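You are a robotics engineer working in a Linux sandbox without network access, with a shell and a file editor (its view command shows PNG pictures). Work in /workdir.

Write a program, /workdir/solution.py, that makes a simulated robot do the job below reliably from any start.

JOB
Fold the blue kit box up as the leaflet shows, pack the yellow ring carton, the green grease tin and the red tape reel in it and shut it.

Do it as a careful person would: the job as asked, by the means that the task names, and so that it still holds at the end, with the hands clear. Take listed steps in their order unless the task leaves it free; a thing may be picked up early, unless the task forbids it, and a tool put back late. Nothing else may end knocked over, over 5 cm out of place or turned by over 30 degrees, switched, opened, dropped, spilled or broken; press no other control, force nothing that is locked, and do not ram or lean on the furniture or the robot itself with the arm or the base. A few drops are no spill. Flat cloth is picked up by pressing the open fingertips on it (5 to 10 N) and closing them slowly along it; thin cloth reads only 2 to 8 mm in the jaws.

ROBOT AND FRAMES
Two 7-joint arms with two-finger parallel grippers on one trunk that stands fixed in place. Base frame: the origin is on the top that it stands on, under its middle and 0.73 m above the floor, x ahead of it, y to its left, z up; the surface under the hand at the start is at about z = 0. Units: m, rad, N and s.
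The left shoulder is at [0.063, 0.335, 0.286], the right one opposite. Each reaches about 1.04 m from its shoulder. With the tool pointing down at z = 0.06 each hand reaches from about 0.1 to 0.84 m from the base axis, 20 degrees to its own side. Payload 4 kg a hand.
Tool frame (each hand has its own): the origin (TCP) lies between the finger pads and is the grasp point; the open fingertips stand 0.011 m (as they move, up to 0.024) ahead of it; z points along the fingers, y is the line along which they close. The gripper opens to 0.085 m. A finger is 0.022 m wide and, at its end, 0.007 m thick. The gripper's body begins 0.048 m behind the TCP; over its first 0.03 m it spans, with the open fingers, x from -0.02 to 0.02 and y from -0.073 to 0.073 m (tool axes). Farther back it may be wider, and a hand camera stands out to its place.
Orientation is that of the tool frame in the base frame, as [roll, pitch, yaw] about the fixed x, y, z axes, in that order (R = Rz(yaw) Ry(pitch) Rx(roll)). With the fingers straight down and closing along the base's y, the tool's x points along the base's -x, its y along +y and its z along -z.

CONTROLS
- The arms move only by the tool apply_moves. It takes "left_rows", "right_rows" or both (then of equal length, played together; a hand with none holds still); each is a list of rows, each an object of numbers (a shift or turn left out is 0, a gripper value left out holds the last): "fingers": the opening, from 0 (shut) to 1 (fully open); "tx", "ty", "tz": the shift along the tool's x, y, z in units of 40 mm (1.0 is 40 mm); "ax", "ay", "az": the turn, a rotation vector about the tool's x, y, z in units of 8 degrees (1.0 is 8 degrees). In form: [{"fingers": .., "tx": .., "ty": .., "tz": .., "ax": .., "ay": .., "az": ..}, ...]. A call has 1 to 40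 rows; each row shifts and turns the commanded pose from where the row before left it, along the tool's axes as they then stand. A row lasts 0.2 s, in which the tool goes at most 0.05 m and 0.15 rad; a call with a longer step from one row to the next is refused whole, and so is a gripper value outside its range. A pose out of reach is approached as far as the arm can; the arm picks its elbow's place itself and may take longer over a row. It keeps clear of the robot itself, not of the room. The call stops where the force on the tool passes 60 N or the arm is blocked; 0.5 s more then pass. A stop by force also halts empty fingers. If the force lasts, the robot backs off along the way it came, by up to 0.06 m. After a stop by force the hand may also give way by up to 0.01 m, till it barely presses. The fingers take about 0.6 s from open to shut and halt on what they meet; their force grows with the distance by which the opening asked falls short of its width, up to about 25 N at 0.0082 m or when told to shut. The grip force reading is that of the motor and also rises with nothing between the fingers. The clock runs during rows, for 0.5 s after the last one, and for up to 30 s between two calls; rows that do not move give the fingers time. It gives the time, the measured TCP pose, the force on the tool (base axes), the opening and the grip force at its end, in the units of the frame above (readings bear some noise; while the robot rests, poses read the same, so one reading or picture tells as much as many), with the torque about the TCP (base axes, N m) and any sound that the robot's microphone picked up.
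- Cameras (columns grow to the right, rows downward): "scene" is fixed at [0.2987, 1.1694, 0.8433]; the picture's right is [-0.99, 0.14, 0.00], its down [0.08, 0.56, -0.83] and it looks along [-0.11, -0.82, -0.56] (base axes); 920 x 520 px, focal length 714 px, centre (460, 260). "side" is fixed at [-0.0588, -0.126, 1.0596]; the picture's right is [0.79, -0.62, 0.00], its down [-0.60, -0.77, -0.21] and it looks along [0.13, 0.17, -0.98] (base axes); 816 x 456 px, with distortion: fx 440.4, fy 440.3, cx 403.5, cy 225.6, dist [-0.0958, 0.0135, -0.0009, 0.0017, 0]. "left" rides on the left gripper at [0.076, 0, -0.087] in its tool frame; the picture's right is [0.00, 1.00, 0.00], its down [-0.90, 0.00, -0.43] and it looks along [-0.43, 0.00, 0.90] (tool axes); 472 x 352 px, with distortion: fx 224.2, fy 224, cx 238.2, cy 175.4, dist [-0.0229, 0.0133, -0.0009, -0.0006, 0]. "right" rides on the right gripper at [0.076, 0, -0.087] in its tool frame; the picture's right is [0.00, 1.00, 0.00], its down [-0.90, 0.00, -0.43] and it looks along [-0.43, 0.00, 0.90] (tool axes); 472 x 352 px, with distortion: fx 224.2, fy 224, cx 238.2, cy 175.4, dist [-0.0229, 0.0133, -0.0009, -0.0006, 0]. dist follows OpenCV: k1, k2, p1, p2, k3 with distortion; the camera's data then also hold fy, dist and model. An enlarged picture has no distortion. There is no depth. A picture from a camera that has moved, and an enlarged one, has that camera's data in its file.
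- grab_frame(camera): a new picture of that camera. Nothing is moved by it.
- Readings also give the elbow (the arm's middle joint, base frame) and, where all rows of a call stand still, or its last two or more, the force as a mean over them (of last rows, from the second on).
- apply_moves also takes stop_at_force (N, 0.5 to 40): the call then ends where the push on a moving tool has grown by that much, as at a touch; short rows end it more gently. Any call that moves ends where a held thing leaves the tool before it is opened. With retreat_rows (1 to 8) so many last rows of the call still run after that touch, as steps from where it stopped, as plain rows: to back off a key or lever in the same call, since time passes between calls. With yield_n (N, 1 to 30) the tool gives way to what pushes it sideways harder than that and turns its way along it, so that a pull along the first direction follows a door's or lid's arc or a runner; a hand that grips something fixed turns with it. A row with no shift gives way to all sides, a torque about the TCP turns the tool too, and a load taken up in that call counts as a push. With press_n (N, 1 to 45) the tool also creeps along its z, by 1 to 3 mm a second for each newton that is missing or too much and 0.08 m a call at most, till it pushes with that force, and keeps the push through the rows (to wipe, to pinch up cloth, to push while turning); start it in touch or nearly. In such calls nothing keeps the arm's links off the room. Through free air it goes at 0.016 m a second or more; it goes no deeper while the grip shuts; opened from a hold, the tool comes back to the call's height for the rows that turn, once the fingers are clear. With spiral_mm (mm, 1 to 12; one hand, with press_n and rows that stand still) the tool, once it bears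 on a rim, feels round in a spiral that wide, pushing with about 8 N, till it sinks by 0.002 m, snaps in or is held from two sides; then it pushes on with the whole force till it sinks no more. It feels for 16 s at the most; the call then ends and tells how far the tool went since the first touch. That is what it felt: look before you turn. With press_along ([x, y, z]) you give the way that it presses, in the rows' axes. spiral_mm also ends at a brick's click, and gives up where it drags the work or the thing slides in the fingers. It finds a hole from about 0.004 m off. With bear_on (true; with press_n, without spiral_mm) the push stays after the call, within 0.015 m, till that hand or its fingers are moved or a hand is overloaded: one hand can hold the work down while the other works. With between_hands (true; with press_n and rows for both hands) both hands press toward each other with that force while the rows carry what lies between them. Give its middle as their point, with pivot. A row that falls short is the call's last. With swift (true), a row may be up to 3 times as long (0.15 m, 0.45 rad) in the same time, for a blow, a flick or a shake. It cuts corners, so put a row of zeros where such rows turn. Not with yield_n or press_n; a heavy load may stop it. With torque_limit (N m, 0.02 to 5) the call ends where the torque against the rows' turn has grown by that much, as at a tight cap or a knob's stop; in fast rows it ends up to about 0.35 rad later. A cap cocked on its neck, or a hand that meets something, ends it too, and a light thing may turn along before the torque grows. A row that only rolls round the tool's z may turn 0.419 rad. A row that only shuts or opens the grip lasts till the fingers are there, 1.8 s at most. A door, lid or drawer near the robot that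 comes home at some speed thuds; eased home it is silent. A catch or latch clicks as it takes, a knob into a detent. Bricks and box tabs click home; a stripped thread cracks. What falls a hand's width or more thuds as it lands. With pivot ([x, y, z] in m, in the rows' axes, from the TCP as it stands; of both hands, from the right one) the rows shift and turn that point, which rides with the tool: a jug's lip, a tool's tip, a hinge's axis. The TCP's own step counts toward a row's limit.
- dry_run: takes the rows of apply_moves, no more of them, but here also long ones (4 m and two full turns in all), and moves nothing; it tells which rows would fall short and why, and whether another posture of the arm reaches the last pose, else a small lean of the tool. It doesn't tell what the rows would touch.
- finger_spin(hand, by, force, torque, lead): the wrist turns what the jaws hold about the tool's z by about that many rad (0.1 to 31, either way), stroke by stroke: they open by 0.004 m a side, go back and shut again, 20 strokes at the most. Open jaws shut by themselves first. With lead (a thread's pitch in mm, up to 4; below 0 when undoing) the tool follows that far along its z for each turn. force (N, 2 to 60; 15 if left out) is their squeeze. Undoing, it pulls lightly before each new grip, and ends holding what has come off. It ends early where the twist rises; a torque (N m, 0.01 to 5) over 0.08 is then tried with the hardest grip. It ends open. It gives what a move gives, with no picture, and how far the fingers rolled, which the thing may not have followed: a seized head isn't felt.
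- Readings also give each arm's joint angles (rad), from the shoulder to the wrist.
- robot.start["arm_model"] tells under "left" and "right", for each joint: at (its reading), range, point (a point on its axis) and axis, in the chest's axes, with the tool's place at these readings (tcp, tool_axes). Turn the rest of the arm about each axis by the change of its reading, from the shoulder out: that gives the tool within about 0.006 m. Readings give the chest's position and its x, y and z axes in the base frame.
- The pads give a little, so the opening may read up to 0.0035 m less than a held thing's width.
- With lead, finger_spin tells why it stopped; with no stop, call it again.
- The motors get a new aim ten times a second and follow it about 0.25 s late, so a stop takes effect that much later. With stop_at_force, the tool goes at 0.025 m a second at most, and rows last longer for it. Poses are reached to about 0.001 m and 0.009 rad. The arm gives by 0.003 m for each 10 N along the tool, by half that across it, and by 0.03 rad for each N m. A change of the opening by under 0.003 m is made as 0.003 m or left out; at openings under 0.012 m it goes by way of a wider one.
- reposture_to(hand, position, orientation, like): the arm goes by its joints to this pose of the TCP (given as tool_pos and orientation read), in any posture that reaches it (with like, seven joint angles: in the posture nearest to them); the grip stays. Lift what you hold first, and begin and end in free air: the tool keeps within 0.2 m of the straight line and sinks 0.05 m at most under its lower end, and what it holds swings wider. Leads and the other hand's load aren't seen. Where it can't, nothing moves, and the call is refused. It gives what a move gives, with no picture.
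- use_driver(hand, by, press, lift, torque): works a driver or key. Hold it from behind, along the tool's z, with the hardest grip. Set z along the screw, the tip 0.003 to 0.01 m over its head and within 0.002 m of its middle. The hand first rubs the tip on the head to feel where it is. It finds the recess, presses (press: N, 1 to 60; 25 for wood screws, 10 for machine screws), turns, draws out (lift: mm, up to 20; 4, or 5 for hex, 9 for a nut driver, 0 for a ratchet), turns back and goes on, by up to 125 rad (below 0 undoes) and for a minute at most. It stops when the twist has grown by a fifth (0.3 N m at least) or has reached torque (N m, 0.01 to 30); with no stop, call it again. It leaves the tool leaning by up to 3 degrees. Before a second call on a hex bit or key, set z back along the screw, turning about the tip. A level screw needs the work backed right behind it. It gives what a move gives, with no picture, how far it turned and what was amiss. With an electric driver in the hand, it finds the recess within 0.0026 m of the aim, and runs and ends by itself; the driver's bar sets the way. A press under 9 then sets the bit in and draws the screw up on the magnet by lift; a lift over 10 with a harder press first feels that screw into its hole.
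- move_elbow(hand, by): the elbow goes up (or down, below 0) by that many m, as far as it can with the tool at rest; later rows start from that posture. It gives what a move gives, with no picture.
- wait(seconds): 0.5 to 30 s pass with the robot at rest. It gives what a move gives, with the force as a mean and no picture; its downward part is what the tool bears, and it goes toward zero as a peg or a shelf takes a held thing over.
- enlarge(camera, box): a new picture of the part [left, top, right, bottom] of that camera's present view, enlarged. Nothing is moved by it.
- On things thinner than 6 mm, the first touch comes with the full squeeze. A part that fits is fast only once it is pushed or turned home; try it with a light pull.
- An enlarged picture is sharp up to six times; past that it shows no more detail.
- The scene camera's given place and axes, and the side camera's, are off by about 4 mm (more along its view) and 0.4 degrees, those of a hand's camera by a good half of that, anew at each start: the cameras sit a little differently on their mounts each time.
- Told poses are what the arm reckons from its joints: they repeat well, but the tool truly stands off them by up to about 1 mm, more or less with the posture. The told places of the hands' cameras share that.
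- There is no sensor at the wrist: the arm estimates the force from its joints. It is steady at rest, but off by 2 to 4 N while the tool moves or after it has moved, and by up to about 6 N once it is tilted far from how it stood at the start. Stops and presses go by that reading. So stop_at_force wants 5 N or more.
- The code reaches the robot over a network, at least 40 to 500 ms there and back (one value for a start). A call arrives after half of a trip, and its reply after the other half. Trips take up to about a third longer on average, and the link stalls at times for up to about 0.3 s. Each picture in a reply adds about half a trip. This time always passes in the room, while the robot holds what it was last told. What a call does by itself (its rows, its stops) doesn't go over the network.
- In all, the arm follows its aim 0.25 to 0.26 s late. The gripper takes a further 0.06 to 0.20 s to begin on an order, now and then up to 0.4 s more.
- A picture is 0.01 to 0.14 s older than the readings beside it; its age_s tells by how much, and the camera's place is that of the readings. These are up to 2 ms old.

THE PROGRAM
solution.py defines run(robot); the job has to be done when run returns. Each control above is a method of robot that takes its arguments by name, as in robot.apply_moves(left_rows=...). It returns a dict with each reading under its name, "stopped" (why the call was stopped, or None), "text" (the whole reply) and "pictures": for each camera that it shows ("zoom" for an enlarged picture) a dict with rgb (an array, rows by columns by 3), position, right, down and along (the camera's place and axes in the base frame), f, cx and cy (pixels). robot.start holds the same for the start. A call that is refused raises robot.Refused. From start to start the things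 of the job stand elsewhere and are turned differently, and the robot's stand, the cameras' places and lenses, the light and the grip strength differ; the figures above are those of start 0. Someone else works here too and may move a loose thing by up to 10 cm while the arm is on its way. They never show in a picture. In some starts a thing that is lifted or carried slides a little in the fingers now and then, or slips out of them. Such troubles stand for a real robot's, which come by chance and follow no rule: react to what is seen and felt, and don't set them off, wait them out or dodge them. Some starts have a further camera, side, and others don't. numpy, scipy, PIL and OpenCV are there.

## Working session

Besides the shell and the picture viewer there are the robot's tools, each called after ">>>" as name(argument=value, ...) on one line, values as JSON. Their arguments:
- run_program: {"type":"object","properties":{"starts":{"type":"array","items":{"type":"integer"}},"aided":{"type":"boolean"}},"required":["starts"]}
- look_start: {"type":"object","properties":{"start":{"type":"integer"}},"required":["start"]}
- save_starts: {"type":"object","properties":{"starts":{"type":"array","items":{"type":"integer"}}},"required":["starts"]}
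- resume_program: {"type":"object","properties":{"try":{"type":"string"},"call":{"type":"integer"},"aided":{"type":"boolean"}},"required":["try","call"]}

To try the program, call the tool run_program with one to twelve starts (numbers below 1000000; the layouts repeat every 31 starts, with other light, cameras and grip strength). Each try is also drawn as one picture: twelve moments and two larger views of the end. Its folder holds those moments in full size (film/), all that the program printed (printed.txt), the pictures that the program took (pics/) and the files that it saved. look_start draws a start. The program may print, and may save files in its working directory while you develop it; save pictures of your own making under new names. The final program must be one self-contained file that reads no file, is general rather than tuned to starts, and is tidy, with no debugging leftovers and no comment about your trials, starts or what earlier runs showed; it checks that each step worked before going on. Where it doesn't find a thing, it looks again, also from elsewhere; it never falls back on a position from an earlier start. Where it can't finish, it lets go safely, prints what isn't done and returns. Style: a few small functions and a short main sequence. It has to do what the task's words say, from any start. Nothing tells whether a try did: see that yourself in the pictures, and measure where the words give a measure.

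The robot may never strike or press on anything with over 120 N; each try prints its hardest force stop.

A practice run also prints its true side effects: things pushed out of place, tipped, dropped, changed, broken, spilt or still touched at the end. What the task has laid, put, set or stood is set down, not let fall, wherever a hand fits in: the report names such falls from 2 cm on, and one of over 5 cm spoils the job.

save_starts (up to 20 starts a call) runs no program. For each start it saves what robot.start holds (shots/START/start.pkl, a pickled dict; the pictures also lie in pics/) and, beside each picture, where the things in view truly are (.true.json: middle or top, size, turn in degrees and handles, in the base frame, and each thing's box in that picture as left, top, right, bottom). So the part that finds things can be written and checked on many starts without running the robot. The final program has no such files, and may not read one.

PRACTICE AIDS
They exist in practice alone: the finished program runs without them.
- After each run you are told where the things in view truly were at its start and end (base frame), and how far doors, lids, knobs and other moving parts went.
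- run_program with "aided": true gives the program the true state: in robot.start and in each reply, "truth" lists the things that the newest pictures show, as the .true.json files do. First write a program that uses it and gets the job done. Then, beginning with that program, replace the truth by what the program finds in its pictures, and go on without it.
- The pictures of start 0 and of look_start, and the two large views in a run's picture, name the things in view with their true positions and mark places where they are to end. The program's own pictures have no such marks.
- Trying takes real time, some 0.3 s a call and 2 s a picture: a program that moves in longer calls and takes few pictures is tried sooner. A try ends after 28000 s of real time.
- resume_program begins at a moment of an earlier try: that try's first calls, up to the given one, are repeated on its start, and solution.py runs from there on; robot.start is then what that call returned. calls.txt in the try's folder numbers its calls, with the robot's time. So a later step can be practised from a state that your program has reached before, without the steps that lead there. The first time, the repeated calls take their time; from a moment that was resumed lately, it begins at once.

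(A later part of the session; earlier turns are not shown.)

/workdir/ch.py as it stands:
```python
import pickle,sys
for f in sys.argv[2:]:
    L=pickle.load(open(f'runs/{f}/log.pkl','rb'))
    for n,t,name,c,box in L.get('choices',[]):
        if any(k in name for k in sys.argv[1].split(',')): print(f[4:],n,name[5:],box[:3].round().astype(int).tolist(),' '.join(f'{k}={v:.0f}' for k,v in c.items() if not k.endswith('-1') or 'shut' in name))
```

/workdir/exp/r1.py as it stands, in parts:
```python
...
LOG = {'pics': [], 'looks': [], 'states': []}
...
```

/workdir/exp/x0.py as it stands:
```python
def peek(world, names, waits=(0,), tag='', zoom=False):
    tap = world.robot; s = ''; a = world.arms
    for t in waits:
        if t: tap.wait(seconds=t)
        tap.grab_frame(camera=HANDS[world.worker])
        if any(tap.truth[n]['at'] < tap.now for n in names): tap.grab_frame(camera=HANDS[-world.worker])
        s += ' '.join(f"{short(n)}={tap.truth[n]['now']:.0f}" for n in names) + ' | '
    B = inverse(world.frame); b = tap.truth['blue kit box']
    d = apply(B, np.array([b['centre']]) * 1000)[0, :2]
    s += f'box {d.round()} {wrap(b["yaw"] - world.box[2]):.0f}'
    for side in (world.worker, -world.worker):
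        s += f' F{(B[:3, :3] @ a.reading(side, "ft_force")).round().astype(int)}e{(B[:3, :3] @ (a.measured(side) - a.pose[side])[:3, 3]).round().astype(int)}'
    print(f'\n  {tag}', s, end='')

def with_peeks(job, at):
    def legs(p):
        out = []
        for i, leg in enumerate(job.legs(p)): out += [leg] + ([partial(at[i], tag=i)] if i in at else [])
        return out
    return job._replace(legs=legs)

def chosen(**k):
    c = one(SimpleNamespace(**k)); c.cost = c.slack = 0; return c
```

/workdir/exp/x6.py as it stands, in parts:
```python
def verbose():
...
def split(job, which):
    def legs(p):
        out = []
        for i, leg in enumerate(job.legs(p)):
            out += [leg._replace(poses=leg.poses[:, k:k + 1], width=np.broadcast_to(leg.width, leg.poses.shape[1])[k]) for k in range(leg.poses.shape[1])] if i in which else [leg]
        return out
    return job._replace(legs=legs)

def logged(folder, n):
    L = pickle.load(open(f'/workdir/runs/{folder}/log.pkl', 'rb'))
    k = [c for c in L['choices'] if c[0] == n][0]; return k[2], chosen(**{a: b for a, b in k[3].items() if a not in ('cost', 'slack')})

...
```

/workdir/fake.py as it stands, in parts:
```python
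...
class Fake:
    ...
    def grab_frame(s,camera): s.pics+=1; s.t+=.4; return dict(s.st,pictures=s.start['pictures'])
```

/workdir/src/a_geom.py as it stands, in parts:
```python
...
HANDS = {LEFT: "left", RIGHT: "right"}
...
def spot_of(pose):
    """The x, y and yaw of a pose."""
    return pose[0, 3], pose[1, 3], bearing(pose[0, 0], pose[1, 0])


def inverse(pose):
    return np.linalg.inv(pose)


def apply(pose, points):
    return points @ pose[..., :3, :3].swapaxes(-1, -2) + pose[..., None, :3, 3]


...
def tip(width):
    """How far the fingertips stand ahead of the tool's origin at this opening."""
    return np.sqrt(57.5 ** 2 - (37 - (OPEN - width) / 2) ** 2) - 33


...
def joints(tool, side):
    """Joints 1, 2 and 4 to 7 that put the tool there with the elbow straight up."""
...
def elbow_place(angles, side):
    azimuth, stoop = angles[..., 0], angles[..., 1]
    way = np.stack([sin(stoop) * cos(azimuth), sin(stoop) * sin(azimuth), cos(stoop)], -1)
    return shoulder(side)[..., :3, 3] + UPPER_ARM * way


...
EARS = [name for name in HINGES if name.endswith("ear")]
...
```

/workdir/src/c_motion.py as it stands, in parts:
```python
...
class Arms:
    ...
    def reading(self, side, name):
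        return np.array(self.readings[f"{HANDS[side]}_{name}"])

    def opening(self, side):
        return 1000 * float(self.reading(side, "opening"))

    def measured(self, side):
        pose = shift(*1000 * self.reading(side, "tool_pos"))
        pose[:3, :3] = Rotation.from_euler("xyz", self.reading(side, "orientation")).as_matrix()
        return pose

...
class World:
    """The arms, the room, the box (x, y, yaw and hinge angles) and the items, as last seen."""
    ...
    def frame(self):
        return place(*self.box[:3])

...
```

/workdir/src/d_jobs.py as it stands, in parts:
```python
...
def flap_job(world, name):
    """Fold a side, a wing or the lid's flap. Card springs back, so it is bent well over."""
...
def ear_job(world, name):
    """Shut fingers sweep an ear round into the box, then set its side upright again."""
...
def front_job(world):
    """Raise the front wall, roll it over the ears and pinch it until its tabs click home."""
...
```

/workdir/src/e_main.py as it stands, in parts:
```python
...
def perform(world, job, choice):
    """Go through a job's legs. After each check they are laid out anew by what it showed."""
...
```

>>> run_program(starts=[39,35,45,33,42,37], aided=true)

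```text
start 39: the program ran to its end; ended at 786 s after 387 calls; force stops 1, the hardest at 60 N; side effects: none; picture: runs/096_start39/film.png
truly, at the start (base frame, m): blue kit box middle [0.214, 0.049, 0.002], turned -172.0 degrees; yellow ring carton middle [0.186, 0.325, 0.009], turned 36.0 degrees; blue kit box inside top [0.214, 0.047, 0.003], turned -172.0 degrees; green grease tin middle [0.176, -0.363, 0.009], turned 133.0 degrees; red tape reel middle [0.038, -0.222, 0.009], turned 64.0 degrees; leaflet middle [0.511, -0.101, 0.133], turned -90.0 degrees; blue kit box left side middle [0.314, 0.063, 0.002], turned to 0.0 degrees (shut 90.0, open 0.0); blue kit box left lid wing middle [0.332, -0.137, 0.002], turned to 0.0 degrees (shut 90.0, open 0.0); blue kit box left front ear middle [0.3, 0.164, 0.002], turned to 0.0 degrees (shut 90.0, open 0.0); blue kit box lid flap middle [0.253, -0.237, 0.002], turned to 0.0 degrees (shut 90.0, open 0.0); blue kit box left back ear middle [0.327, -0.037, 0.002], turned to 0.0 degrees (shut 90.0, open 0.0); blue kit box lid middle [0.241, -0.147, 0.002], turned to 0.0 degrees (shut 90.0, open 0.0); blue kit box front wall middle [0.2, 0.149, 0.002], turned to -0.0 degrees (shut 90.0, open 0.0); blue kit box wall top middle [0.197, 0.172, 0.002], turned to 0.0 degrees (shut 90.0, open 0.0); blue kit box inner wall middle [0.194, 0.194, 0.002], turned to 0.0 degrees (shut 90.0, open 0.0); blue kit box back wall middle [0.228, -0.052, 0.002], turned to -0.0 degrees (shut 90.0, open 0.0)
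truly, at the end (base frame, m): blue kit box middle [0.316, 0.151, 0.002], turned -4.0 degrees; yellow ring carton middle [0.316, 0.189, 0.012], turned -4.0 degrees; blue kit box inside top [0.316, 0.153, 0.003], turned -4.0 degrees; green grease tin middle [0.282, 0.13, 0.012], turned 165.0 degrees; red tape reel middle [0.355, 0.128, 0.012], turned 130.0 degrees; blue kit box wall top middle [0.31, 0.073, 0.04], turned to 91.3 degrees (shut 90.0, open 0.0); blue kit box back wall middle [0.322, 0.234, 0.021], turned to 86.8 degrees (shut 90.0, open 0.0); blue kit box lid flap middle [0.311, 0.081, 0.023], turned to 85.2 degrees (shut 90.0, open 0.0); blue kit box inner wall middle [0.311, 0.077, 0.021], turned to 87.6 degrees (shut 90.0, open 0.0); blue kit box front wall middle [0.31, 0.069, 0.021], turned to 89.2 degrees (shut 90.0, open 0.0); blue kit box right back ear middle [0.38, 0.225, 0.021], turned to 89.3 degrees (shut 90.0, open 0.0); blue kit box left back ear middle [0.263, 0.234, 0.021], turned to 89.3 degrees (shut 90.0, open 0.0); blue kit box lid middle [0.316, 0.158, 0.039], turned to 94.1 degrees (shut 90.0, open 0.0); blue kit box right front ear middle [0.367, 0.069, 0.021], turned to 89.5 degrees (shut 90.0, open 0.0); blue kit box left front ear middle [0.253, 0.077, 0.021], turned to 89.5 degrees (shut 90.0, open 0.0); blue kit box right lid wing middle [0.392, 0.15, 0.025], turned to 94.2 degrees (shut 90.0, open 0.0)
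truly, parts that move: blue kit box left side turns from 90 (shut) to 0 (open) degrees: 0 at the start, 0 to 146.6 on the way, 89.8 at the end; blue kit box left lid wing turns from 90 (shut) to 0 (open) degrees: 0 at the start, -0.1 to 169 on the way, 93.7 at the end; blue kit box left front ear turns from 90 (shut) to 0 (open) degrees: 0 at the start, -40.4 to 91.2 on the way, 89.5 at the end; blue kit box lid flap turns from 90 (shut) to 0 (open) degrees: 0 at the start, 0 to 92.9 on the way, 85.2 at the end; blue kit box left back ear turns from 90 (shut) to 0 (open) degrees: 0 at the start, -40.4 to 90 on the way, 89.3 at the end; blue kit box lid turns from 90 (shut) to 0 (open) degrees: 0 at the start, -0.5 to 94.1 on the way, 94.1 at the end; blue kit box front wall turns from 90 (shut) to 0 (open) degrees: -0 at the start, -0 to 90.9 on the way, 89.2 at the end; blue kit box wall top turns from 90 (shut) to 0 (open) degrees: 0 at the start, 0 to 91.6 on the way, 91.3 at the end
[22 34s] set ring carton aside L8/12
[35 58s] left side L18/1 > ls=89 mv3 
[52 92s] move box L7/10
[63 120s] right side R3/10 > rs=90 mv3 
[81 156s] right back ear R1/6 > rbe=92 rs=90 mv3 
[93 182s] left back ear L2/7 > lbe=88 ls=90 mv3 
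[105 209s] right front ear R9/10 > rfe=86 rs=90 mv3  > rfe=86 rs=90 mv1 
[124 245s] left front ear L12/10 !LOST x 275/293,y 335/348,yaw -102/-113,ls 88/74; > lfe=46 ls=74 mv22 
[139 272s] left side L4/15 > ls=90 mv2 
[151 292s] left front ear L9/11 > lfe=85 ls=90 mv2 
[166 324s] move box L1/15
[175 342s] front wall R3/15 > fw=89 wt=92 iw=87 mv3 clicks 2
[198 400s] move box R3/10
[206 420s] left lid wing L3/5 > llw=94 mv3 
[225 456s] right lid wing L4/-1 Trouble: stopped in row 4 (left hand): the force on the tool passed its limit at 60 N (the readings are from after the 
[256 508s] right lid wing L5/5 > rlw=94 mv2 
[273 557s] lid flap L4/9 > lf=49 mv1 
[294 594s] raise lid L2/15 > bw=20 l=7 mv3 
[306 624s] pack ring carton L5/16
[322 651s] pack grease tin L5/9
[340 688s] move box R1/23
[348 703s] pack tape reel R16/1
[363 727s] move box R3/5
[371 744s] shut lid L2/7 > bw=87 l=94 lf=85 mv1 
The box is folded, packed and shut.
end 785s cpu 65

start 35: the program ran to its end; ended at 670 s after 337 calls; force stops 0; side effects: none; picture: runs/096_start35/film.png
truly, at the start (base frame, m): blue kit box middle [0.208, 0.163, 0.002], turned 149.0 degrees; yellow ring carton middle [0.288, 0.408, 0.009], turned -109.0 degrees; blue kit box inside top [0.207, 0.162, 0.003], turned 149.0 degrees; green grease tin middle [0.261, -0.333, 0.009], turned 90.0 degrees; red tape reel middle [0.042, -0.203, 0.009], turned -18.0 degrees; leaflet middle [0.502, 0.205, 0.133], turned -86.0 degrees; blue kit box left back ear middle [0.242, 0.025, 0.002], turned to 0.0 degrees (shut 90.0, open 0.0); blue kit box left lid wing middle [0.183, -0.055, 0.002], turned to 0.0 degrees (shut 90.0, open 0.0); blue kit box left side middle [0.294, 0.111, 0.002], turned to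 0.0 degrees (shut 90.0, open 0.0); blue kit box inner wall middle [0.283, 0.289, 0.002], turned to 0.0 degrees (shut 90.0, open 0.0); blue kit box left front ear middle [0.347, 0.199, 0.002], turned to 0.0 degrees (shut 90.0, open 0.0); blue kit box wall top middle [0.271, 0.27, 0.002], turned to 0.0 degrees (shut 90.0, open 0.0); blue kit box back wall middle [0.155, 0.076, 0.002], turned to -0.0 degrees (shut 90.0, open 0.0); blue kit box lid middle [0.106, -0.006, 0.002], turned to 0.0 degrees (shut 90.0, open 0.0); blue kit box front wall middle [0.26, 0.25, 0.002], turned to -0.0 degrees (shut 90.0, open 0.0); blue kit box lid flap middle [0.059, -0.084, 0.002], turned to 0.0 degrees (shut 90.0, open 0.0)
truly, at the end (base frame, m): blue kit box middle [0.342, -0.195, 0.002], turned 5.0 degrees; yellow ring carton middle [0.339, -0.158, 0.012], turned -175.0 degrees; blue kit box inside top [0.342, -0.194, 0.003], turned 5.0 degrees; green grease tin middle [0.322, -0.217, 0.012], turned 26.0 degrees; red tape reel middle [0.379, -0.215, 0.012], turned 121.0 degrees; blue kit box wall top middle [0.349, -0.274, 0.04], turned to 94.5 degrees (shut 90.0, open 0.0); blue kit box back wall middle [0.336, -0.113, 0.021], turned to 86.9 degrees (shut 90.0, open 0.0); blue kit box lid flap middle [0.348, -0.265, 0.023], turned to 85.1 degrees (shut 90.0, open 0.0); blue kit box front wall middle [0.349, -0.277, 0.021], turned to 89.3 degrees (shut 90.0, open 0.0); blue kit box inner wall middle [0.348, -0.27, 0.021], turned to 84.4 degrees (shut 90.0, open 0.0); blue kit box right back ear middle [0.395, -0.112, 0.021], turned to 89.3 degrees (shut 90.0, open 0.0); blue kit box left back ear middle [0.277, -0.122, 0.021], turned to 89.3 degrees (shut 90.0, open 0.0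); blue kit box lid middle [0.342, -0.188, 0.039], turned to 94.1 degrees (shut 90.0, open 0.0); blue kit box left lid wing middle [0.267, -0.197, 0.025], turned to 97.5 degrees (shut 90.0, open 0.0); blue kit box right lid wing middle [0.417, -0.185, 0.024], turned to 97.0 degrees (shut 90.0, open 0.0); blue kit box left side middle [0.261, -0.202, 0.021], turned to 90.5 degrees (shut 90.0, open 0.0)
truly, parts that move: blue kit box left back ear turns from 90 (shut) to 0 (open) degrees: 0 at the start, -40.2 to 90 on the way, 89.3 at the end; blue kit box left lid wing turns from 90 (shut) to 0 (open) degrees: 0 at the start, 0 to 171.2 on the way, 97.5 at the end; blue kit box left side turns from 90 (shut) to 0 (open) degrees: 0 at the start, 0 to 146 on the way, 90.5 at the end; blue kit box inner wall turns from 90 (shut) to 0 (open) degrees: 0 at the start, 0 to 99.2 on the way, 84.4 at the end; blue kit box left front ear turns from 90 (shut) to 0 (open) degrees: 0 at the start, -40.2 to 93.3 on the way, 89.5 at the end; blue kit box wall top turns from 90 (shut) to 0 (open) degrees: 0 at the start, 0 to 94.7 on the way, 94.5 at the end; blue kit box back wall turns from 90 (shut) to 0 (open) degrees: -0 at the start, -0.2 to 90.7 on the way, 86.9 at the end; blue kit box lid turns from 90 (shut) to 0 (open) degrees: 0 at the start, -0.7 to 94.1 on the way, 94.1 at the end
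 (drift 114 short 0 @11)[23 33s] left side R14/3 > ls=89 mv3 
[42 70s] set tape reel aside R8/15
[55 94s] move box L2/10
[62 111s] right side L3/1 > rs=90 mv1 
[81 147s] left front ear R2/14 > lfe=91 ls=89 mv0 
[94 176s] right back ear L3/6 > rbe=94 rs=85 mv5 
[106 201s] right front ear L5/11 > rfe=92 rs=91 mv2 
[122 233s] move box R1/15
[130 249s] left back ear L3/11 > lbe=88 ls=89 mv1  > lbe=88 ls=89 mv1 
[149 285s] front wall R2/12 > fw=89 wt=95 iw=84 mv0 clicks 2
[171 340s] right lid wing L9/1 ! rlw 82/98; > rlw=98 mv2 
[189 374s] move box R1/20 !LOST ; !LOST ;
[207 413s] left lid wing R4/3 > llw=98 mv2 
[226 449s] move box R1/24
[233 463s] lid flap L2/6 > lf=44 mv3 
[252 491s] raise lid R12/6 > bw=24 l=-1 mv2 
[268 531s] pack ring carton R11/0
[285 563s] pack grease tin R2/8
[298 585s] pack tape reel R6/11
[314 614s] move box R1/17
[323 633s] shut lid L2/15 ! bw 95/87,rbe 96/89; > bw=87 l=94 lf=85 mv1 
The box is folded, packed and shut.
end 670s cpu 63

start 45: the program ran to its end; ended at 566 s after 275 calls; force stops 3, the hardest at 60 N; side effects: none; picture: runs/096_start45/film.png
truly, at the start (base frame, m): blue kit box middle [0.15, -0.143, 0.002], turned 176.0 degrees; yellow ring carton middle [0.14, 0.153, 0.009], turned -41.0 degrees; blue kit box inside top [0.15, -0.144, 0.003], turned 176.0 degrees; green grease tin middle [0.098, -0.57, 0.009], turned 134.0 degrees; red tape reel middle [-0.002, -0.47, 0.009], turned -51.0 degrees; leaflet middle [0.445, -0.283, 0.133], turned -97.0 degrees; blue kit box left front ear middle [0.257, -0.047, 0.002], turned to 0.0 degrees (shut 90.0, open 0.0); blue kit box left side middle [0.251, -0.149, 0.002], turned to 0.0 degrees (shut 90.0, open 0.0); blue kit box left lid wing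 middle [0.229, -0.348, 0.002], turned to 0.0 degrees (shut 90.0, open 0.0); blue kit box left back ear middle [0.244, -0.249, 0.002], turned to 0.0 degrees (shut 90.0, open 0.0); blue kit box lid flap middle [0.132, -0.431, 0.002], turned to 0.0 degrees (shut 90.0, open 0.0)
truly, at the end (base frame, m): blue kit box middle [0.506, 0.334, 0.002], turned 167.0 degrees; yellow ring carton middle [0.14, 0.153, 0.009], turned -41.0 degrees; blue kit box inside top [0.506, 0.332, 0.003], turned 167.0 degrees; green grease tin middle [0.098, -0.57, 0.009], turned 134.0 degrees; red tape reel middle [-0.002, -0.47, 0.009], turned -51.0 degrees; blue kit box left back ear middle [0.546, 0.243, 0.021], turned to 87.2 degrees (shut 90.0, open 0.0); blue kit box lid middle [0.461, 0.142, 0.002], turned to 0.1 degrees (shut 90.0, open 0.0); blue kit box back wall middle [0.483, 0.235, 0.002], turned to -0.1 degrees (shut 90.0, open 0.0); blue kit box left lid wing middle [0.55, 0.118, 0.004], turned to 9.2 degrees (shut 90.0, open 0.0); blue kit box right back ear middle [0.43, 0.271, 0.021], turned to 88.8 degrees (shut 90.0, open 0.0); blue kit box right lid wing middle [0.387, 0.157, 0.016], turned to 96.3 degrees (shut 90.0, open 0.0); blue kit box left side middle [0.586, 0.315, 0.021], turned to 89.7 degrees (shut 90.0, open 0.0); blue kit box lid flap middle [0.44, 0.053, 0.002], turned to 0.4 degrees (shut 90.0, open 0.0); blue kit box wall top middle [0.524, 0.41, 0.04], turned to 94.8 degrees (shut 90.0, open 0.0); blue kit box right side middle [0.427, 0.353, 0.021], turned to 89.7 degrees (shut 90.0, open 0.0); blue kit box inner wall middle [0.523, 0.407, 0.021], turned to 84.2 degrees (shut 90.0, open 0.0)
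truly, parts that move: blue kit box left front ear turns from 90 (shut) to 0 (open) degrees: 0 at the start, -39.2 to 94 on the way, 89.5 at the end; blue kit box left side turns from 90 (shut) to 0 (open) degrees: 0 at the start, 0 to 144.3 on the way, 89.7 at the end; blue kit box left lid wing turns from 90 (shut) to 0 (open) degrees: 0 at the start, 0 to 12.7 on the way, 9.2 at the end; blue kit box left back ear turns from 90 (shut) to 0 (open) degrees: 0 at the start, -39.2 to 87.4 on the way, 87.2 at the end; blue kit box lid flap turns from 90 (shut) to 0 (open) degrees: 0 at the start, 0 to 0.4 on the way, 0.4 at the end; blue kit box lid turns from 90 (shut) to 0 (open) degrees: 0 at the start, -0.7 to 0.2 on the way, 0.1 at the end; blue kit box front wall turns from 90 (shut) to 0 (open) degrees: -0 at the start, -0.4 to 90.8 on the way, 89.3 at the end; blue kit box wall top turns from 90 (shut) to 0 (open) degrees: 0 at the start, -0.1 to 94.9 on the way, 94.8 at the end
[24 39s] move box R4/15 !LOST x 398/309,y 177/80,yaw 137/157;
[36 66s] move box R2/18 !LOST x 430/375,y 150/120,yaw 133/147;
[47 89s] left side R12/-1 > ls=89 mv1 
[66 130s] move box R1/24
[74 149s] right side L3/11 > rs=91 mv3 
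[92 188s] right front ear L1/8 > rfe=92 rs=91 mv2 
[104 216s] left front ear L4/7 > lfe=94 ls=84 mv14 
[117 245s] right back ear R3/7 > rbe=89 rs=92 mv1 
[129 276s] left back ear R7/9 > lbe=87 ls=89 mv2 
[144 309s] front wall L4/11 > fw=89 wt=95 iw=84 mv2 clicks 2
[170 374s] move box L2/16
[178 397s] right lid wing R2/1 > rlw=96 mv1 
[198 437s] left lid wing L2/5 Trouble: stopped in row 10 (left hand): the arm was blocked (forearm on something outside); the commanded pose is now t
 (drift 26 short 17 @215) (drift 45 short 16 @218)[227 484s] left lid wing L3/4 Trouble: stopped in row 4 (left hand): the force on the tool passed its limit at 60 N (the readings are from after the 
[237 498s] left lid wing R3/6 Trouble: stopped in row 13 (right hand): the arm was blocked; the commanded pose is now the measured one
 ! llw -0/9;[263 542s] left lid wing L2/5 Trouble: stopped in row 4 (left hand): the force on the tool passed its limit at 60 N (the readings are from after the 
 ! llw -0/9;STOP before fold the left lid wing [89, 92, 90, 0, 0, 0, 89, 94, 86, 0, 90, 93, 89, 96]
end 564s cpu 49

start 33: the program ran to its end; ended at 1370 s after 847 calls; force stops 0; side effects: none; picture: runs/096_start33/film.png
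truly, at the start (base frame, m): blue kit box middle [0.107, -0.17, 0.002], turned 164.0 degrees; yellow ring carton middle [0.179, 0.061, 0.009], turned -179.0 degrees; blue kit box inside top [0.107, -0.171, 0.003], turned 164.0 degrees; green grease tin middle [0.151, -0.65, 0.009], turned 105.0 degrees; red tape reel middle [0.276, -0.556, 0.009], turned -164.0 degrees; leaflet middle [0.436, -0.208, 0.133], turned -87.0 degrees; blue kit box left front ear middle [0.232, -0.099, 0.002], turned to 0.0 degrees (shut 90.0, open 0.0); blue kit box left side middle [0.205, -0.197, 0.002], turned to 0.0 degrees (shut 90.0, open 0.0)
truly, at the end (base frame, m): blue kit box middle [0.129, -0.328, 0.002], turned 167.0 degrees; yellow ring carton middle [0.179, 0.061, 0.009], turned -179.0 degrees; blue kit box inside top [0.128, -0.33, 0.003], turned 167.0 degrees; green grease tin middle [0.151, -0.65, 0.009], turned 105.0 degrees; red tape reel middle [0.056, -0.678, 0.009], turned 93.0 degrees; blue kit box left side middle [0.227, -0.352, 0.002], turned to 0.1 degrees (shut 90.0, open 0.0); blue kit box left back ear middle [0.203, -0.45, 0.002], turned to 0.6 degrees (shut 90.0, open 0.0); blue kit box left front ear middle [0.251, -0.252, 0.002], turned to 0.4 degrees (shut 90.0, open 0.0); blue kit box left lid wing middle [0.171, -0.544, 0.002], turned to 0.0 degrees (shut 90.0, open 0.0); blue kit box back wall middle [0.105, -0.427, 0.002], turned to 0.0 degrees (shut 90.0, open 0.0); leaflet middle [0.436, -0.208, 0.133], turned -87.0 degrees; blue kit box front wall middle [0.152, -0.23, 0.002], turned to 0.0 degrees (shut 90.0, open 0.0); blue kit box lid middle [0.083, -0.52, 0.002], turned to -0.0 degrees (shut 90.0, open 0.0); blue kit box wall top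 middle [0.158, -0.208, 0.002], turned to 0.0 degrees (shut 90.0, open 0.0); blue kit box lid flap middle [0.061, -0.609, 0.002], turned to 0.0 degrees (shut 90.0, open 0.0); blue kit box inner wall middle [0.163, -0.186, 0.002], turned to 0.0 degrees (shut 90.0, open 0.0)
truly, parts that move: blue kit box left front ear turns from 90 (shut) to 0 (open) degrees: 0 at the start, 0 to 0.4 on the way, 0.4 at the end; blue kit box left side turns from 90 (shut) to 0 (open) degrees: 0 at the start, 0 to 0.1 on the way, 0.1 at the end; blue kit box left lid wing turns from 90 (shut) to 0 (open) degrees: 0 at the start, 0 to 0 on the way, 0 at the end; blue kit box left back ear turns from 90 (shut) to 0 (open) degrees: 0 at the start, 0 to 0.6 on the way, 0.6 at the end; blue kit box front wall turns from 90 (shut) to 0 (open) degrees: -0 at the start, -0 to -0 on the way, 0 at the end; blue kit box wall top turns from 90 (shut) to 0 (open) degrees: 0 at the start, 0 to 0 on the way, 0 at the end; blue kit box inner wall turns from 90 (shut) to 0 (open) degrees: 0 at the start, 0 to 0 on the way, 0 at the end; blue kit box lid turns from 90 (shut) to 0 (open) degrees: 0 at the start, 0 to 0 on the way, -0 at the end
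-129/-193; !LOST x 211/129,y -474/-328,yaw -129/-193; !LOST x 211/129,y -474/-328,yaw -129/-193;Trouble: the box is not to be seen
 !LOST x 211/129,y -474/-328,yaw -129/-193; !LOST x 211/129,y -474/-328,yaw -129/-193; !LOST x 211/129,y -474/-328,yaw -129/-193; !LOST x 211/129,y -474/-328,yaw -129/-193; !LOST x 211/129,y -474/-328,yaw -129/-193; !LOST x 211/129,y -474/-328,yaw -129/-193; !LOST x 211/129,y -474/-328,yaw -129/-193; !LOST x 211/129,y -474/-328,yaw -129/-193;Trouble: the box is not to be seen
 !LOST x 211/129,y -474/-328,yaw -129/-193; !LOST x 211/129,y -474/-328,yaw -129/-193; !LOST x 211/129,y -474/-328,yaw -129/-193; !LOST x 211/129,y -474/-328,yaw -129/-193; !LOST x 211/129,y -474/-328,yaw -129/-193; !LOST x 211/129,y -474/-328,yaw -129/-193; !LOST x 211/129,y -474/-328,yaw -129/-193; !LOST x 211/129,y -474/-328,yaw -129/-193;Trouble: the box is not to be seen
 !LOST x 211/129,y -474/-328,yaw -129/-193; !LOST x 211/129,y -474/-328,yaw -129/-193; !LOST x 211/129,y -474/-328,yaw -129/-193; !LOST x 211/129,y -474/-328,yaw -129/-193; !LOST x 211/129,y -474/-328,yaw -129/-193; !LOST x 211/129,y -474/-328,yaw -129/-193; !LOST x 211/129,y -474/-328,yaw -129/-193; !LOST x 211/129,y -474/-328,yaw -129/-193;Trouble: the box is not to be seen
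 !LOST x 211/129,y -474/-328,yaw -129/-193; !LOST x 211/129,y -474/-328,yaw -129/-193; !LOST x 211/129,y -474/-328,yaw -129/-193; !LOST x 211/129,y -474/-328,yaw -129/-193; !LOST x 211/129,y -474/-328,yaw -129/-193; !LOST x 211/129,y -474/-328,yaw -129/-193; !LOST x 211/129,y -474/-328,yaw -129/-193; !LOST x 211/129,y -474/-328,yaw -129/-193;Trouble: the box is not to be seen
 !LOST x 211/129,y -474/-328,yaw -129/-193; !LOST x 211/129,y -474/-328,yaw -129/-193; !LOST x 211/129,y -474/-328,yaw -129/-193; !LOST x 211/129,y -474/-328,yaw -129/-193; !LOST x 211/129,y -474/-328,yaw -129/-193; !LOST x 211/129,y -474/-328,yaw -129/-193; !LOST x 211/129,y -474/-328,yaw -129/-193; !LOST x 211/129,y -474/-328,yaw -129/-193;Trouble: the box is not to be seen
 !LOST x 211/129,y -474/-328,yaw -129/-193; !LOST x 211/129,y -474/-328,yaw -129/-193; !LOST x 211/129,y -474/-328,yaw -129/-193; !LOST x 211/129,y -474/-328,yaw -129/-193; !LOST x 211/129,y -474/-328,yaw -129/-193; !LOST x 211/129,y -474/-328,yaw -129/-193; !LOST x 211/129,y -474/-328,yaw -129/-193; !LOST x 211/129,y -474/-328,yaw -129/-193;Trouble: the box is not to be seen
Not done: could not fold the left side; that and the steps after it are left.
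end 1370s cpu 86

start 42: the program ran to its end; ended at 802 s after 379 calls; force stops 0; side effects: none; picture: runs/096_start42/film.png
truly, at the start (base frame, m): blue kit box middle [0.229, 0.183, 0.002], turned 165.0 degrees; yellow ring carton middle [0.18, 0.537, 0.009], turned 111.0 degrees; blue kit box inside top [0.229, 0.181, 0.003], turned 165.0 degrees; green grease tin middle [0.291, -0.16, 0.009], turned -126.0 degrees; red tape reel middle [0.099, -0.174, 0.009], turned 41.0 degrees; blue kit box left back ear middle [0.3, 0.059, 0.002], turned to 0.0 degrees (shut 90.0, open 0.0); blue kit box left lid wing middle [0.266, -0.034, 0.002], turned to 0.0 degrees (shut 90.0, open 0.0); blue kit box left side middle [0.327, 0.156, 0.002], turned to 0.0 degrees (shut 90.0, open 0.0); leaflet middle [0.503, 0.247, 0.133], turned -87.0 degrees; blue kit box back wall middle [0.203, 0.085, 0.002], turned to -0.0 degrees (shut 90.0, open 0.0); blue kit box lid middle [0.178, -0.008, 0.002], turned to 0.0 degrees (shut 90.0, open 0.0); blue kit box left front ear middle [0.354, 0.255, 0.002], turned to 0.0 degrees (shut 90.0, open 0.0); blue kit box lid flap middle [0.154, -0.096, 0.002], turned to 0.0 degrees (shut 90.0, open 0.0); blue kit box front wall middle [0.256, 0.281, 0.002], turned to -0.0 degrees (shut 90.0, open 0.0); blue kit box right back ear middle [0.106, 0.112, 0.002], turned to 0.0 degrees (shut 90.0, open 0.0); blue kit box right lid wing middle [0.089, 0.014, 0.002], turned to 0.0 degrees (shut 90.0, open 0.0)
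truly, at the end (base frame, m): blue kit box middle [0.296, 0.234, 0.002], turned -173.0 degrees; yellow ring carton middle [0.299, 0.195, 0.012], turned 7.0 degrees; blue kit box inside top [0.296, 0.232, 0.003], turned -173.0 degrees; green grease tin middle [0.312, 0.257, 0.012], turned -143.0 degrees; blue kit box wall top middle [0.287, 0.312, 0.04], turned to 94.6 degrees (shut 90.0, open 0.0); blue kit box back wall middle [0.305, 0.152, 0.021], turned to 86.9 degrees (shut 90.0, open 0.0); blue kit box lid flap middle [0.288, 0.304, 0.022], turned to 85.1 degrees (shut 90.0, open 0.0); blue kit box front wall middle [0.286, 0.315, 0.021], turned to 89.3 degrees (shut 90.0, open 0.0); blue kit box inner wall middle [0.287, 0.308, 0.021], turned to 84.3 degrees (shut 90.0, open 0.0); blue kit box left back ear middle [0.364, 0.163, 0.021], turned to 89.3 degrees (shut 90.0, open 0.0); blue kit box lid middle [0.297, 0.227, 0.039], turned to 94.2 degrees (shut 90.0, open 0.0); blue kit box left lid wing middle [0.372, 0.238, 0.024], turned to 94.5 degrees (shut 90.0, open 0.0); blue kit box left side middle [0.377, 0.244, 0.021], turned to 89.9 degrees (shut 90.0, open 0.0); blue kit box right lid wing middle [0.221, 0.22, 0.024], turned to 95.7 degrees (shut 90.0, open 0.0); blue kit box right side middle [0.215, 0.225, 0.021], turned to 90.1 degrees (shut 90.0, open 0.0); leaflet middle [0.503, 0.247, 0.133], turned -87.0 degrees
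truly, parts that move: blue kit box left back ear turns from 90 (shut) to 0 (open) degrees: 0 at the start, -38 to 89.7 on the way, 89.3 at the end; blue kit box left lid wing turns from 90 (shut) to 0 (open) degrees: 0 at the start, 0 to 164.5 on the way, 94.5 at the end; blue kit box left side turns from 90 (shut) to 0 (open) degrees: 0 at the start, 0 to 144.3 on the way, 89.9 at the end; blue kit box back wall turns from 90 (shut) to 0 (open) degrees: -0 at the start, -0.2 to 90.7 on the way, 86.9 at the end; blue kit box lid turns from 90 (shut) to 0 (open) degrees: 0 at the start, -0.8 to 94.2 on the way, 94.2 at the end; blue kit box left front ear turns from 90 (shut) to 0 (open) degrees: 0 at the start, -38 to 90.1 on the way, 89.5 at the end; blue kit box lid flap turns from 90 (shut) to 0 (open) degrees: 0 at the start, 0 to 91.4 on the way, 85.1 at the end; blue kit box front wall turns from 90 (shut) to 0 (open) degrees: -0 at the start, -0 to 90.7 on the way, 89.3 at the end
[34 53s] move box R2/20 !LOST x 219/215,y 295/234,yaw 153/166;
[44 74s] left side R16/5 > ls=88 mv4 
[63 113s] set ring carton aside L4/15
[78 145s] move box L10/5
[87 168s] right side L3/5 > rs=91 mv2 
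[105 206s] right front ear L3/11 > rfe=87 rs=91 mv1 
[119 238s] right back ear L6/5 > rbe=85 rs=91 mv2 
[132 265s] left back ear R9/14 > lbe=85 ls=89 mv0 
[145 298s] move box L1/17
[154 318s] left front ear L2/16 > lfe=89 ls=89 mv3 
[166 343s] front wall L5/0 > fw=89 wt=95 iw=84 mv1 clicks 2
[188 403s] move box L4/17
[196 423s] right lid wing L5/4 > rlw=96 mv1 
[214 461s] move box L1/29
[221 478s] left lid wing L8/-1 > llw=95 mv4 
[237 511s] move box L1/28
[244 528s] lid flap R3/-0 > lf=48 mv1 
[261 556s] move box L2/15
[268 574s] raise lid R3/14 > bw=26 l=2 mv2 
[280 598s] pack ring carton L2/16 Trouble: the ring carton is not in the fingers
[306 639s] pack ring carton L4/15
[323 670s] pack grease tin R2/7
[339 700s] pack tape reel L10/16
[355 736s] move box L5/2
[363 756s] shut lid R2/8 ! l 87/94; > bw=87 l=94 lf=85 mv0 
The box is folded, packed and shut.
end 801s cpu 78

start 37: the program ran to its end; ended at 765 s after 395 calls; force stops 0; side effects: none; picture: runs/096_start37/film.png
truly, at the start (base frame, m): blue kit box middle [0.198, 0.189, 0.002], turned 170.0 degrees; yellow ring carton middle [0.278, 0.418, 0.009], turned -8.0 degrees; blue kit box inside top [0.198, 0.187, 0.003], turned 170.0 degrees; green grease tin middle [0.269, -0.265, 0.009], turned 58.0 degrees; red tape reel middle [0.139, -0.178, 0.009], turned 111.0 degrees; leaflet middle [0.508, 0.114, 0.133], turned -95.0 degrees; blue kit box left back ear middle [0.28, 0.072, 0.002], turned to 0.0 degrees (shut 90.0, open 0.0); blue kit box left lid wing middle [0.253, -0.024, 0.002], turned to 0.0 degrees (shut 90.0, open 0.0); blue kit box left side middle [0.298, 0.171, 0.002], turned to 0.0 degrees (shut 90.0, open 0.0); blue kit box left front ear middle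 [0.315, 0.272, 0.002], turned to 0.0 degrees (shut 90.0, open 0.0); blue kit box back wall middle [0.18, 0.089, 0.002], turned to -0.0 degrees (shut 90.0, open 0.0); blue kit box lid middle [0.163, -0.005, 0.002], turned to 0.0 degrees (shut 90.0, open 0.0); blue kit box inner wall middle [0.224, 0.333, 0.002], turned to 0.0 degrees (shut 90.0, open 0.0); blue kit box wall top middle [0.22, 0.311, 0.002], turned to 0.0 degrees (shut 90.0, open 0.0); blue kit box front wall middle [0.216, 0.288, 0.002], turned to -0.0 degrees (shut 90.0, open 0.0); blue kit box lid flap middle [0.147, -0.096, 0.002], turned to 0.0 degrees (shut 90.0, open 0.0)
truly, at the end (base frame, m): blue kit box middle [0.301, 0.299, 0.002], turned -178.0 degrees; yellow ring carton middle [0.3, 0.259, 0.012], turned -177.0 degrees; blue kit box inside top [0.301, 0.298, 0.003], turned -178.0 degrees; green grease tin middle [0.317, 0.327, 0.012], turned -10.0 degrees; red tape reel middle [0.257, 0.324, 0.012], turned 70.0 degrees; blue kit box wall top middle [0.298, 0.378, 0.04], turned to 93.7 degrees (shut 90.0, open 0.0); blue kit box back wall middle [0.304, 0.217, 0.021], turned to 86.9 degrees (shut 90.0, open 0.0); blue kit box lid flap middle [0.299, 0.37, 0.022], turned to 84.9 degrees (shut 90.0, open 0.0); blue kit box front wall middle [0.298, 0.381, 0.021], turned to 89.2 degrees (shut 90.0, open 0.0); blue kit box inner wall middle [0.299, 0.374, 0.021], turned to 85.3 degrees (shut 90.0, open 0.0); blue kit box right back ear middle [0.245, 0.219, 0.021], turned to 89.3 degrees (shut 90.0, open 0.0); blue kit box lid middle [0.302, 0.292, 0.039], turned to 94.4 degrees (shut 90.0, open 0.0); blue kit box left lid wing middle [0.377, 0.297, 0.024], turned to 95.4 degrees (shut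 90.0, open 0.0); blue kit box right lid wing middle [0.226, 0.292, 0.024], turned to 96.4 degrees (shut 90.0, open 0.0); blue kit box left side middle [0.383, 0.302, 0.021], turned to 89.8 degrees (shut 90.0, open 0.0); blue kit box right side middle [0.22, 0.296, 0.021], turned to 90.6 degrees (shut 90.0, open 0.0)
truly, parts that move: blue kit box left back ear turns from 90 (shut) to 0 (open) degrees: 0 at the start, -38.9 to 90.1 on the way, 89.3 at the end; blue kit box left lid wing turns from 90 (shut) to 0 (open) degrees: 0 at the start, 0 to 161.1 on the way, 95.4 at the end; blue kit box left side turns from 90 (shut) to 0 (open) degrees: 0 at the start, 0 to 147.4 on the way, 89.8 at the end; blue kit box left front ear turns from 90 (shut) to 0 (open) degrees: 0 at the start, -38.9 to 93.1 on the way, 89.5 at the end; blue kit box back wall turns from 90 (shut) to 0 (open) degrees: -0 at the start, -0.3 to 90.7 on the way, 86.9 at the end; blue kit box lid turns from 90 (shut) to 0 (open) degrees: 0 at the start, -0.9 to 94.4 on the way, 94.4 at the end; blue kit box inner wall turns from 90 (shut) to 0 (open) degrees: 0 at the start, 0 to 100.3 on the way, 85.3 at the end; blue kit box wall top turns from 90 (shut) to 0 (open) degrees: 0 at the start, 0 to 95.3 on the way, 93.7 at the end
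[19 23s] left side L24/-2 > ls=89 mv2 
[41 68s] set ring carton aside L9/18
[55 91s] move box R2/15
[63 107s] right side L3/10 > rs=91 mv2 
[80 141s] right front ear L1/10 > rfe=91 rs=91 mv2 
[93 170s] left back ear R2/10 > lbe=86 ls=89 mv1  > lbe=86 ls=89 mv1 
[110 200s] right back ear L8/15 > rbe=85 rs=92 mv2 
[123 229s] move box L2/15
[131 245s] left front ear L3/15 > lfe=90 ls=90 mv2 
[144 272s] move box L1/16
[152 289s] front wall L3/6 Trouble: the edge has slipped off the pad
[178 326s] front wall L3/5 > fw=89 wt=94 iw=85 mv0 clicks 2
[203 389s] left lid wing R13/1 > llw=96 mv4 
[221 424s] move box L3/12
[229 443s] right lid wing L2/3 > rlw=97 mv4 
[246 475s] move box L1/15
[253 491s] lid flap R2/15 > lf=50 mv1 
[269 516s] move box L14/6
[276 530s] move box L17/15
[283 543s] raise lid L19/0 > bw=24 l=-0 mv4 
[296 576s] pack ring carton L2/15
[315 615s] pack grease tin L3/7 ! grease tin unseen off 8;  Trouble: the grease tin is not where it was
 (drift 119 short 2 @327)[343 660s] pack grease tin R3/9
[357 684s] pack tape reel R6/8
[371 706s] move box R5/6
[380 724s] shut lid R1/6 > bw=87 l=94 lf=85 mv1 
The box is folded, packed and shut.
end 765s cpu 79
```

View /workdir/runs/096_start45/film.png

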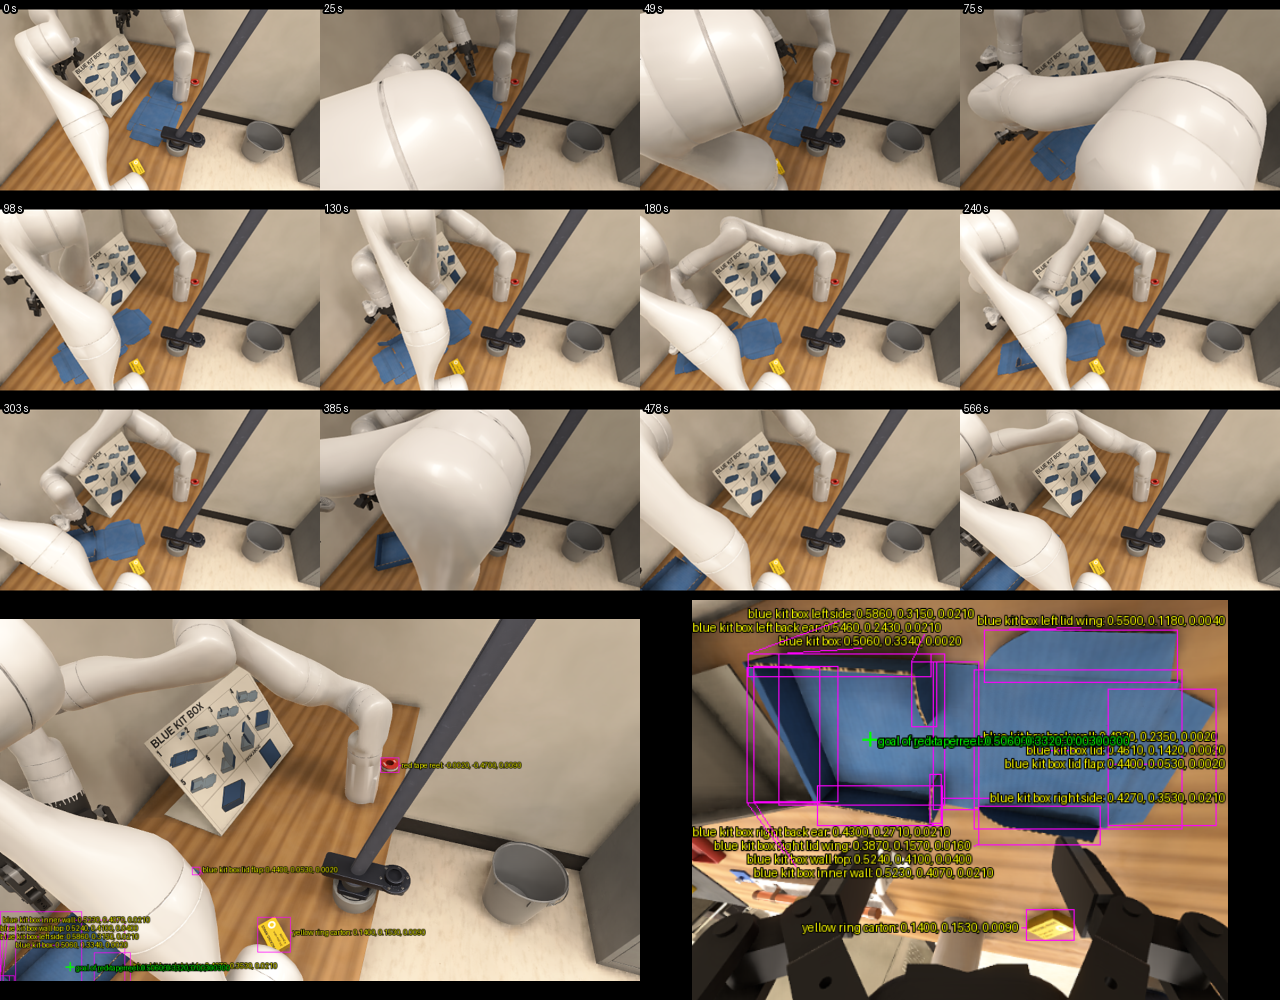

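```bash
cd /workdir; head -c 700 runs/096_start33/printed.txt; echo; python ch.py "wing" 096_start45 096_start39;  python ch.py "move" 096_start45 096_start33 096_start42| cut -c1-200; python ch.py "left front ear" 096_start45 096_start39; sed -n 198,240p runs/096_start45/calls.txt | cut -c1-220 | grep -v "apply_moves$\|grab_frame$"
```

```text
[23 36s] set tape reel aside R4/18
[39 72s] move box L10/10 !LOST x 211/129,y -474/-328,yaw -129/-193; !LOST x 211/129,y -474/-328,yaw -129/-193; !LOST x 211/129,y -474/-328,yaw -129/-193; !LOST x 211/129,y -474/-328,yaw -129/-193; !LOST x 211/129,y -474/-328,yaw -129/-193; !LOST x 211/129,y -474/-328,yaw -129/-193; !LOST x 211/129,y -474/-328,yaw -129/-193; !LOST x 211/129,y -474/-328,yaw -129/-193; Trouble: the box is not to be seen
 !LOST x 211/129,y -474/-328,yaw -129/-193; !LOST x 211/129,y -474/-328,yaw -129/-193; !LOST x 211/129,y -474/-328,yaw -129/-193; !LOST x 211/129,y -474/-328,yaw -129/-193; !LOST x 211/129,y -474/-328,yaw -129/-193; !LOST x 211/129,y -474/-328,yaw -129/-193; !L
start45 178 the right lid wing [507, 330, 169] side=-1 hold_x=-39 hold_y=215 hold_yaw=54 hold_lean=-22 hold_sway=2 camera=-1 along=10 roll=2 rock=-1 squeeze=6 sink=2
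start45 198 the left lid wing [512, 328, 169] side=1 hold_x=36 hold_y=210 hold_yaw=0 hold_lean=23 hold_sway=1 camera=-1 along=-2 roll=0 rock=1 squeeze=6 sink=2
start45 227 the left lid wing [506, 334, 168] side=1 hold_x=34 hold_y=216 hold_yaw=199 hold_lean=-26 hold_sway=6 camera=1 along=-12 roll=-4 rock=-1 squeeze=6 sink=2
start45 237 the left lid wing [505, 334, 168] side=-1 hold_x=40 hold_y=208 hold_yaw=-61 hold_lean=26 hold_sway=-3 camera=1 along=-2 roll=-2 rock=-1 squeeze=6 sink=2
start45 263 the left lid wing [505, 333, 167] side=1 hold_x=40 hold_y=213 hold_yaw=12 hold_lean=21 hold_sway=-1 camera=-1 along=-5 roll=0 rock=1 squeeze=6 sink=2
start39 206 the left lid wing [315, 220, -47] side=1 hold_x=38 hold_y=191 hold_yaw=126 hold_lean=-24 hold_sway=-3 camera=-1 along=13 roll=-1 rock=-1 squeeze=6 sink=2
start39 225 the right lid wing [319, 218, -46] side=1 hold_x=-28 hold_y=192 hold_yaw=-113 hold_lean=30 hold_sway=6 camera=1 along=-7 roll=2 rock=-1 squeeze=6 sink=2
start39 256 the right lid wing [313, 234, -46] side=1 hold_x=-40 hold_y=179 hold_yaw=79 hold_lean=-29 hold_sway=-3 camera=1 along=-22 roll=2 rock=1 squeeze=6 sink=2
start45 24 the box [149, -143, -183] side=-1 share=1 x=-21 y=-20 yaw=-104 roll=9
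start45 36 the box [308, 81, 157] side=-1 share=1 x=8 y=43 yaw=199 roll=0
start45 66 the box [373, 120, 147] side=-1 share=1 wall=-1 camera=1 along=-1 roll=1
start45 170 the box [436, 146, 123] side=1 share=1 wall=1 camera=1 along=12 roll=3
start33 39 the box [108, -169, -196] side=1 share=1 x=-29 y=-18 yaw=-170 roll=24
start42 34 the box [230, 184, 165] side=-1 share=1 x=-27 y=11 yaw=-163 roll=6
start42 78 the box [213, 235, 164] side=1 share=1 wall=-1 camera=1 along=4 roll=15
start42 145 the box [297, 526, 137] side=1 share=1 wall=-1 camera=1 along=-1 roll=-1
start42 188 the box [247, 451, -173] side=1 share=1 wall=-1 camera=1 along=0 roll=2
start42 214 the box [432, 668, 133] side=1 share=1 wall=-1 camera=1 along=2 roll=-1
start42 237 the box [206, 630, -171] side=1 share=1 wall=-1 camera=1 along=7 roll=0
start42 261 the box [247, 590, -170] side=1 share=1 wall=-1 camera=1 along=9 roll=10
start42 355 the box [258, 241, 163] side=1 share=1 wall=-1 camera=-1 along=-1 roll=-1
start45 104 the left front ear [450, 147, 124] side=1 hold_x=15 hold_y=69 hold_yaw=-159 hold_lean=-9 hold_sway=-8 push_yaw=-66 push_lean=-1 push_sway=7
start39 124 the left front ear [276, 335, -102] side=1 hold_x=-1 hold_y=75 hold_yaw=185 hold_lean=-23 hold_sway=-4 push_yaw=-91 push_lean=-18 push_sway=-14
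start39 151 the left front ear [292, 350, -114] side=1 hold_x=34 hold_y=38 hold_yaw=-92 hold_lean=-12 hold_sway=9 push_yaw=161 push_lean=11 push_sway=-14
216 469.1 s wait
219 474.2 s wait
222 481.0 s reposture_to
229 491.5 s reposture_to
239 505.2 s wait
```

```bash
cd /workdir; cat > exp/z1.py <<'E'
# replay a logged job with a report at any stop
ORIGINAL = True
def run0(robot):
    world = World(robot); a = world.arms; tap = world.robot; verbose()
    name, c = logged(*LOG['from']); c.frame = world.frame[None, None]; c.sink = np.full((1, 1), 1.8); c.squeeze = np.full((1, 1), 6.)
    part = name.replace('fold the ', '')
    job = front_job(world) if part == 'front wall' else ear_job(world, part) if part in EARS else flap_job(world, part)
    if SPLITS: job = split(job, SPLITS)
    if PEEKS: job = with_peeks(job, {i: partial(peek, names=[part]) for i in PEEKS})
    try: perform(world, job, c)
    except Trouble as e:
        print('\n', str(e)[:330]); B = inverse(world.frame)
        for s in HANDS:
            T = a.measured(s); print(HANDS[s], 'tip in box', apply(B @ T, np.array([[0, 0, tip(a.opening(s))]]))[0], 'open', a.opening(s), 'F', B[:3, :3] @ a.reading(s, 'ft_force'), 'tq', a.reading(s, 'wrist_torque'), 'elbow', 1000 * a.reading(s, 'elbow'), elbow_place(joints(T, s), s), 'tcp', T[:3, 3], 'z', T[:3, 2] * 10)
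        for cam in world.mounts: tap.grab_frame(camera=cam)
        print('room', spot_of(world.room.frame), world.room.extent.tolist())
SPLITS = PEEKS = ()
E
./mk2 exp/r1.py exp/x0.py exp/x6.py exp/z1.py
```

```text
(no output)
```

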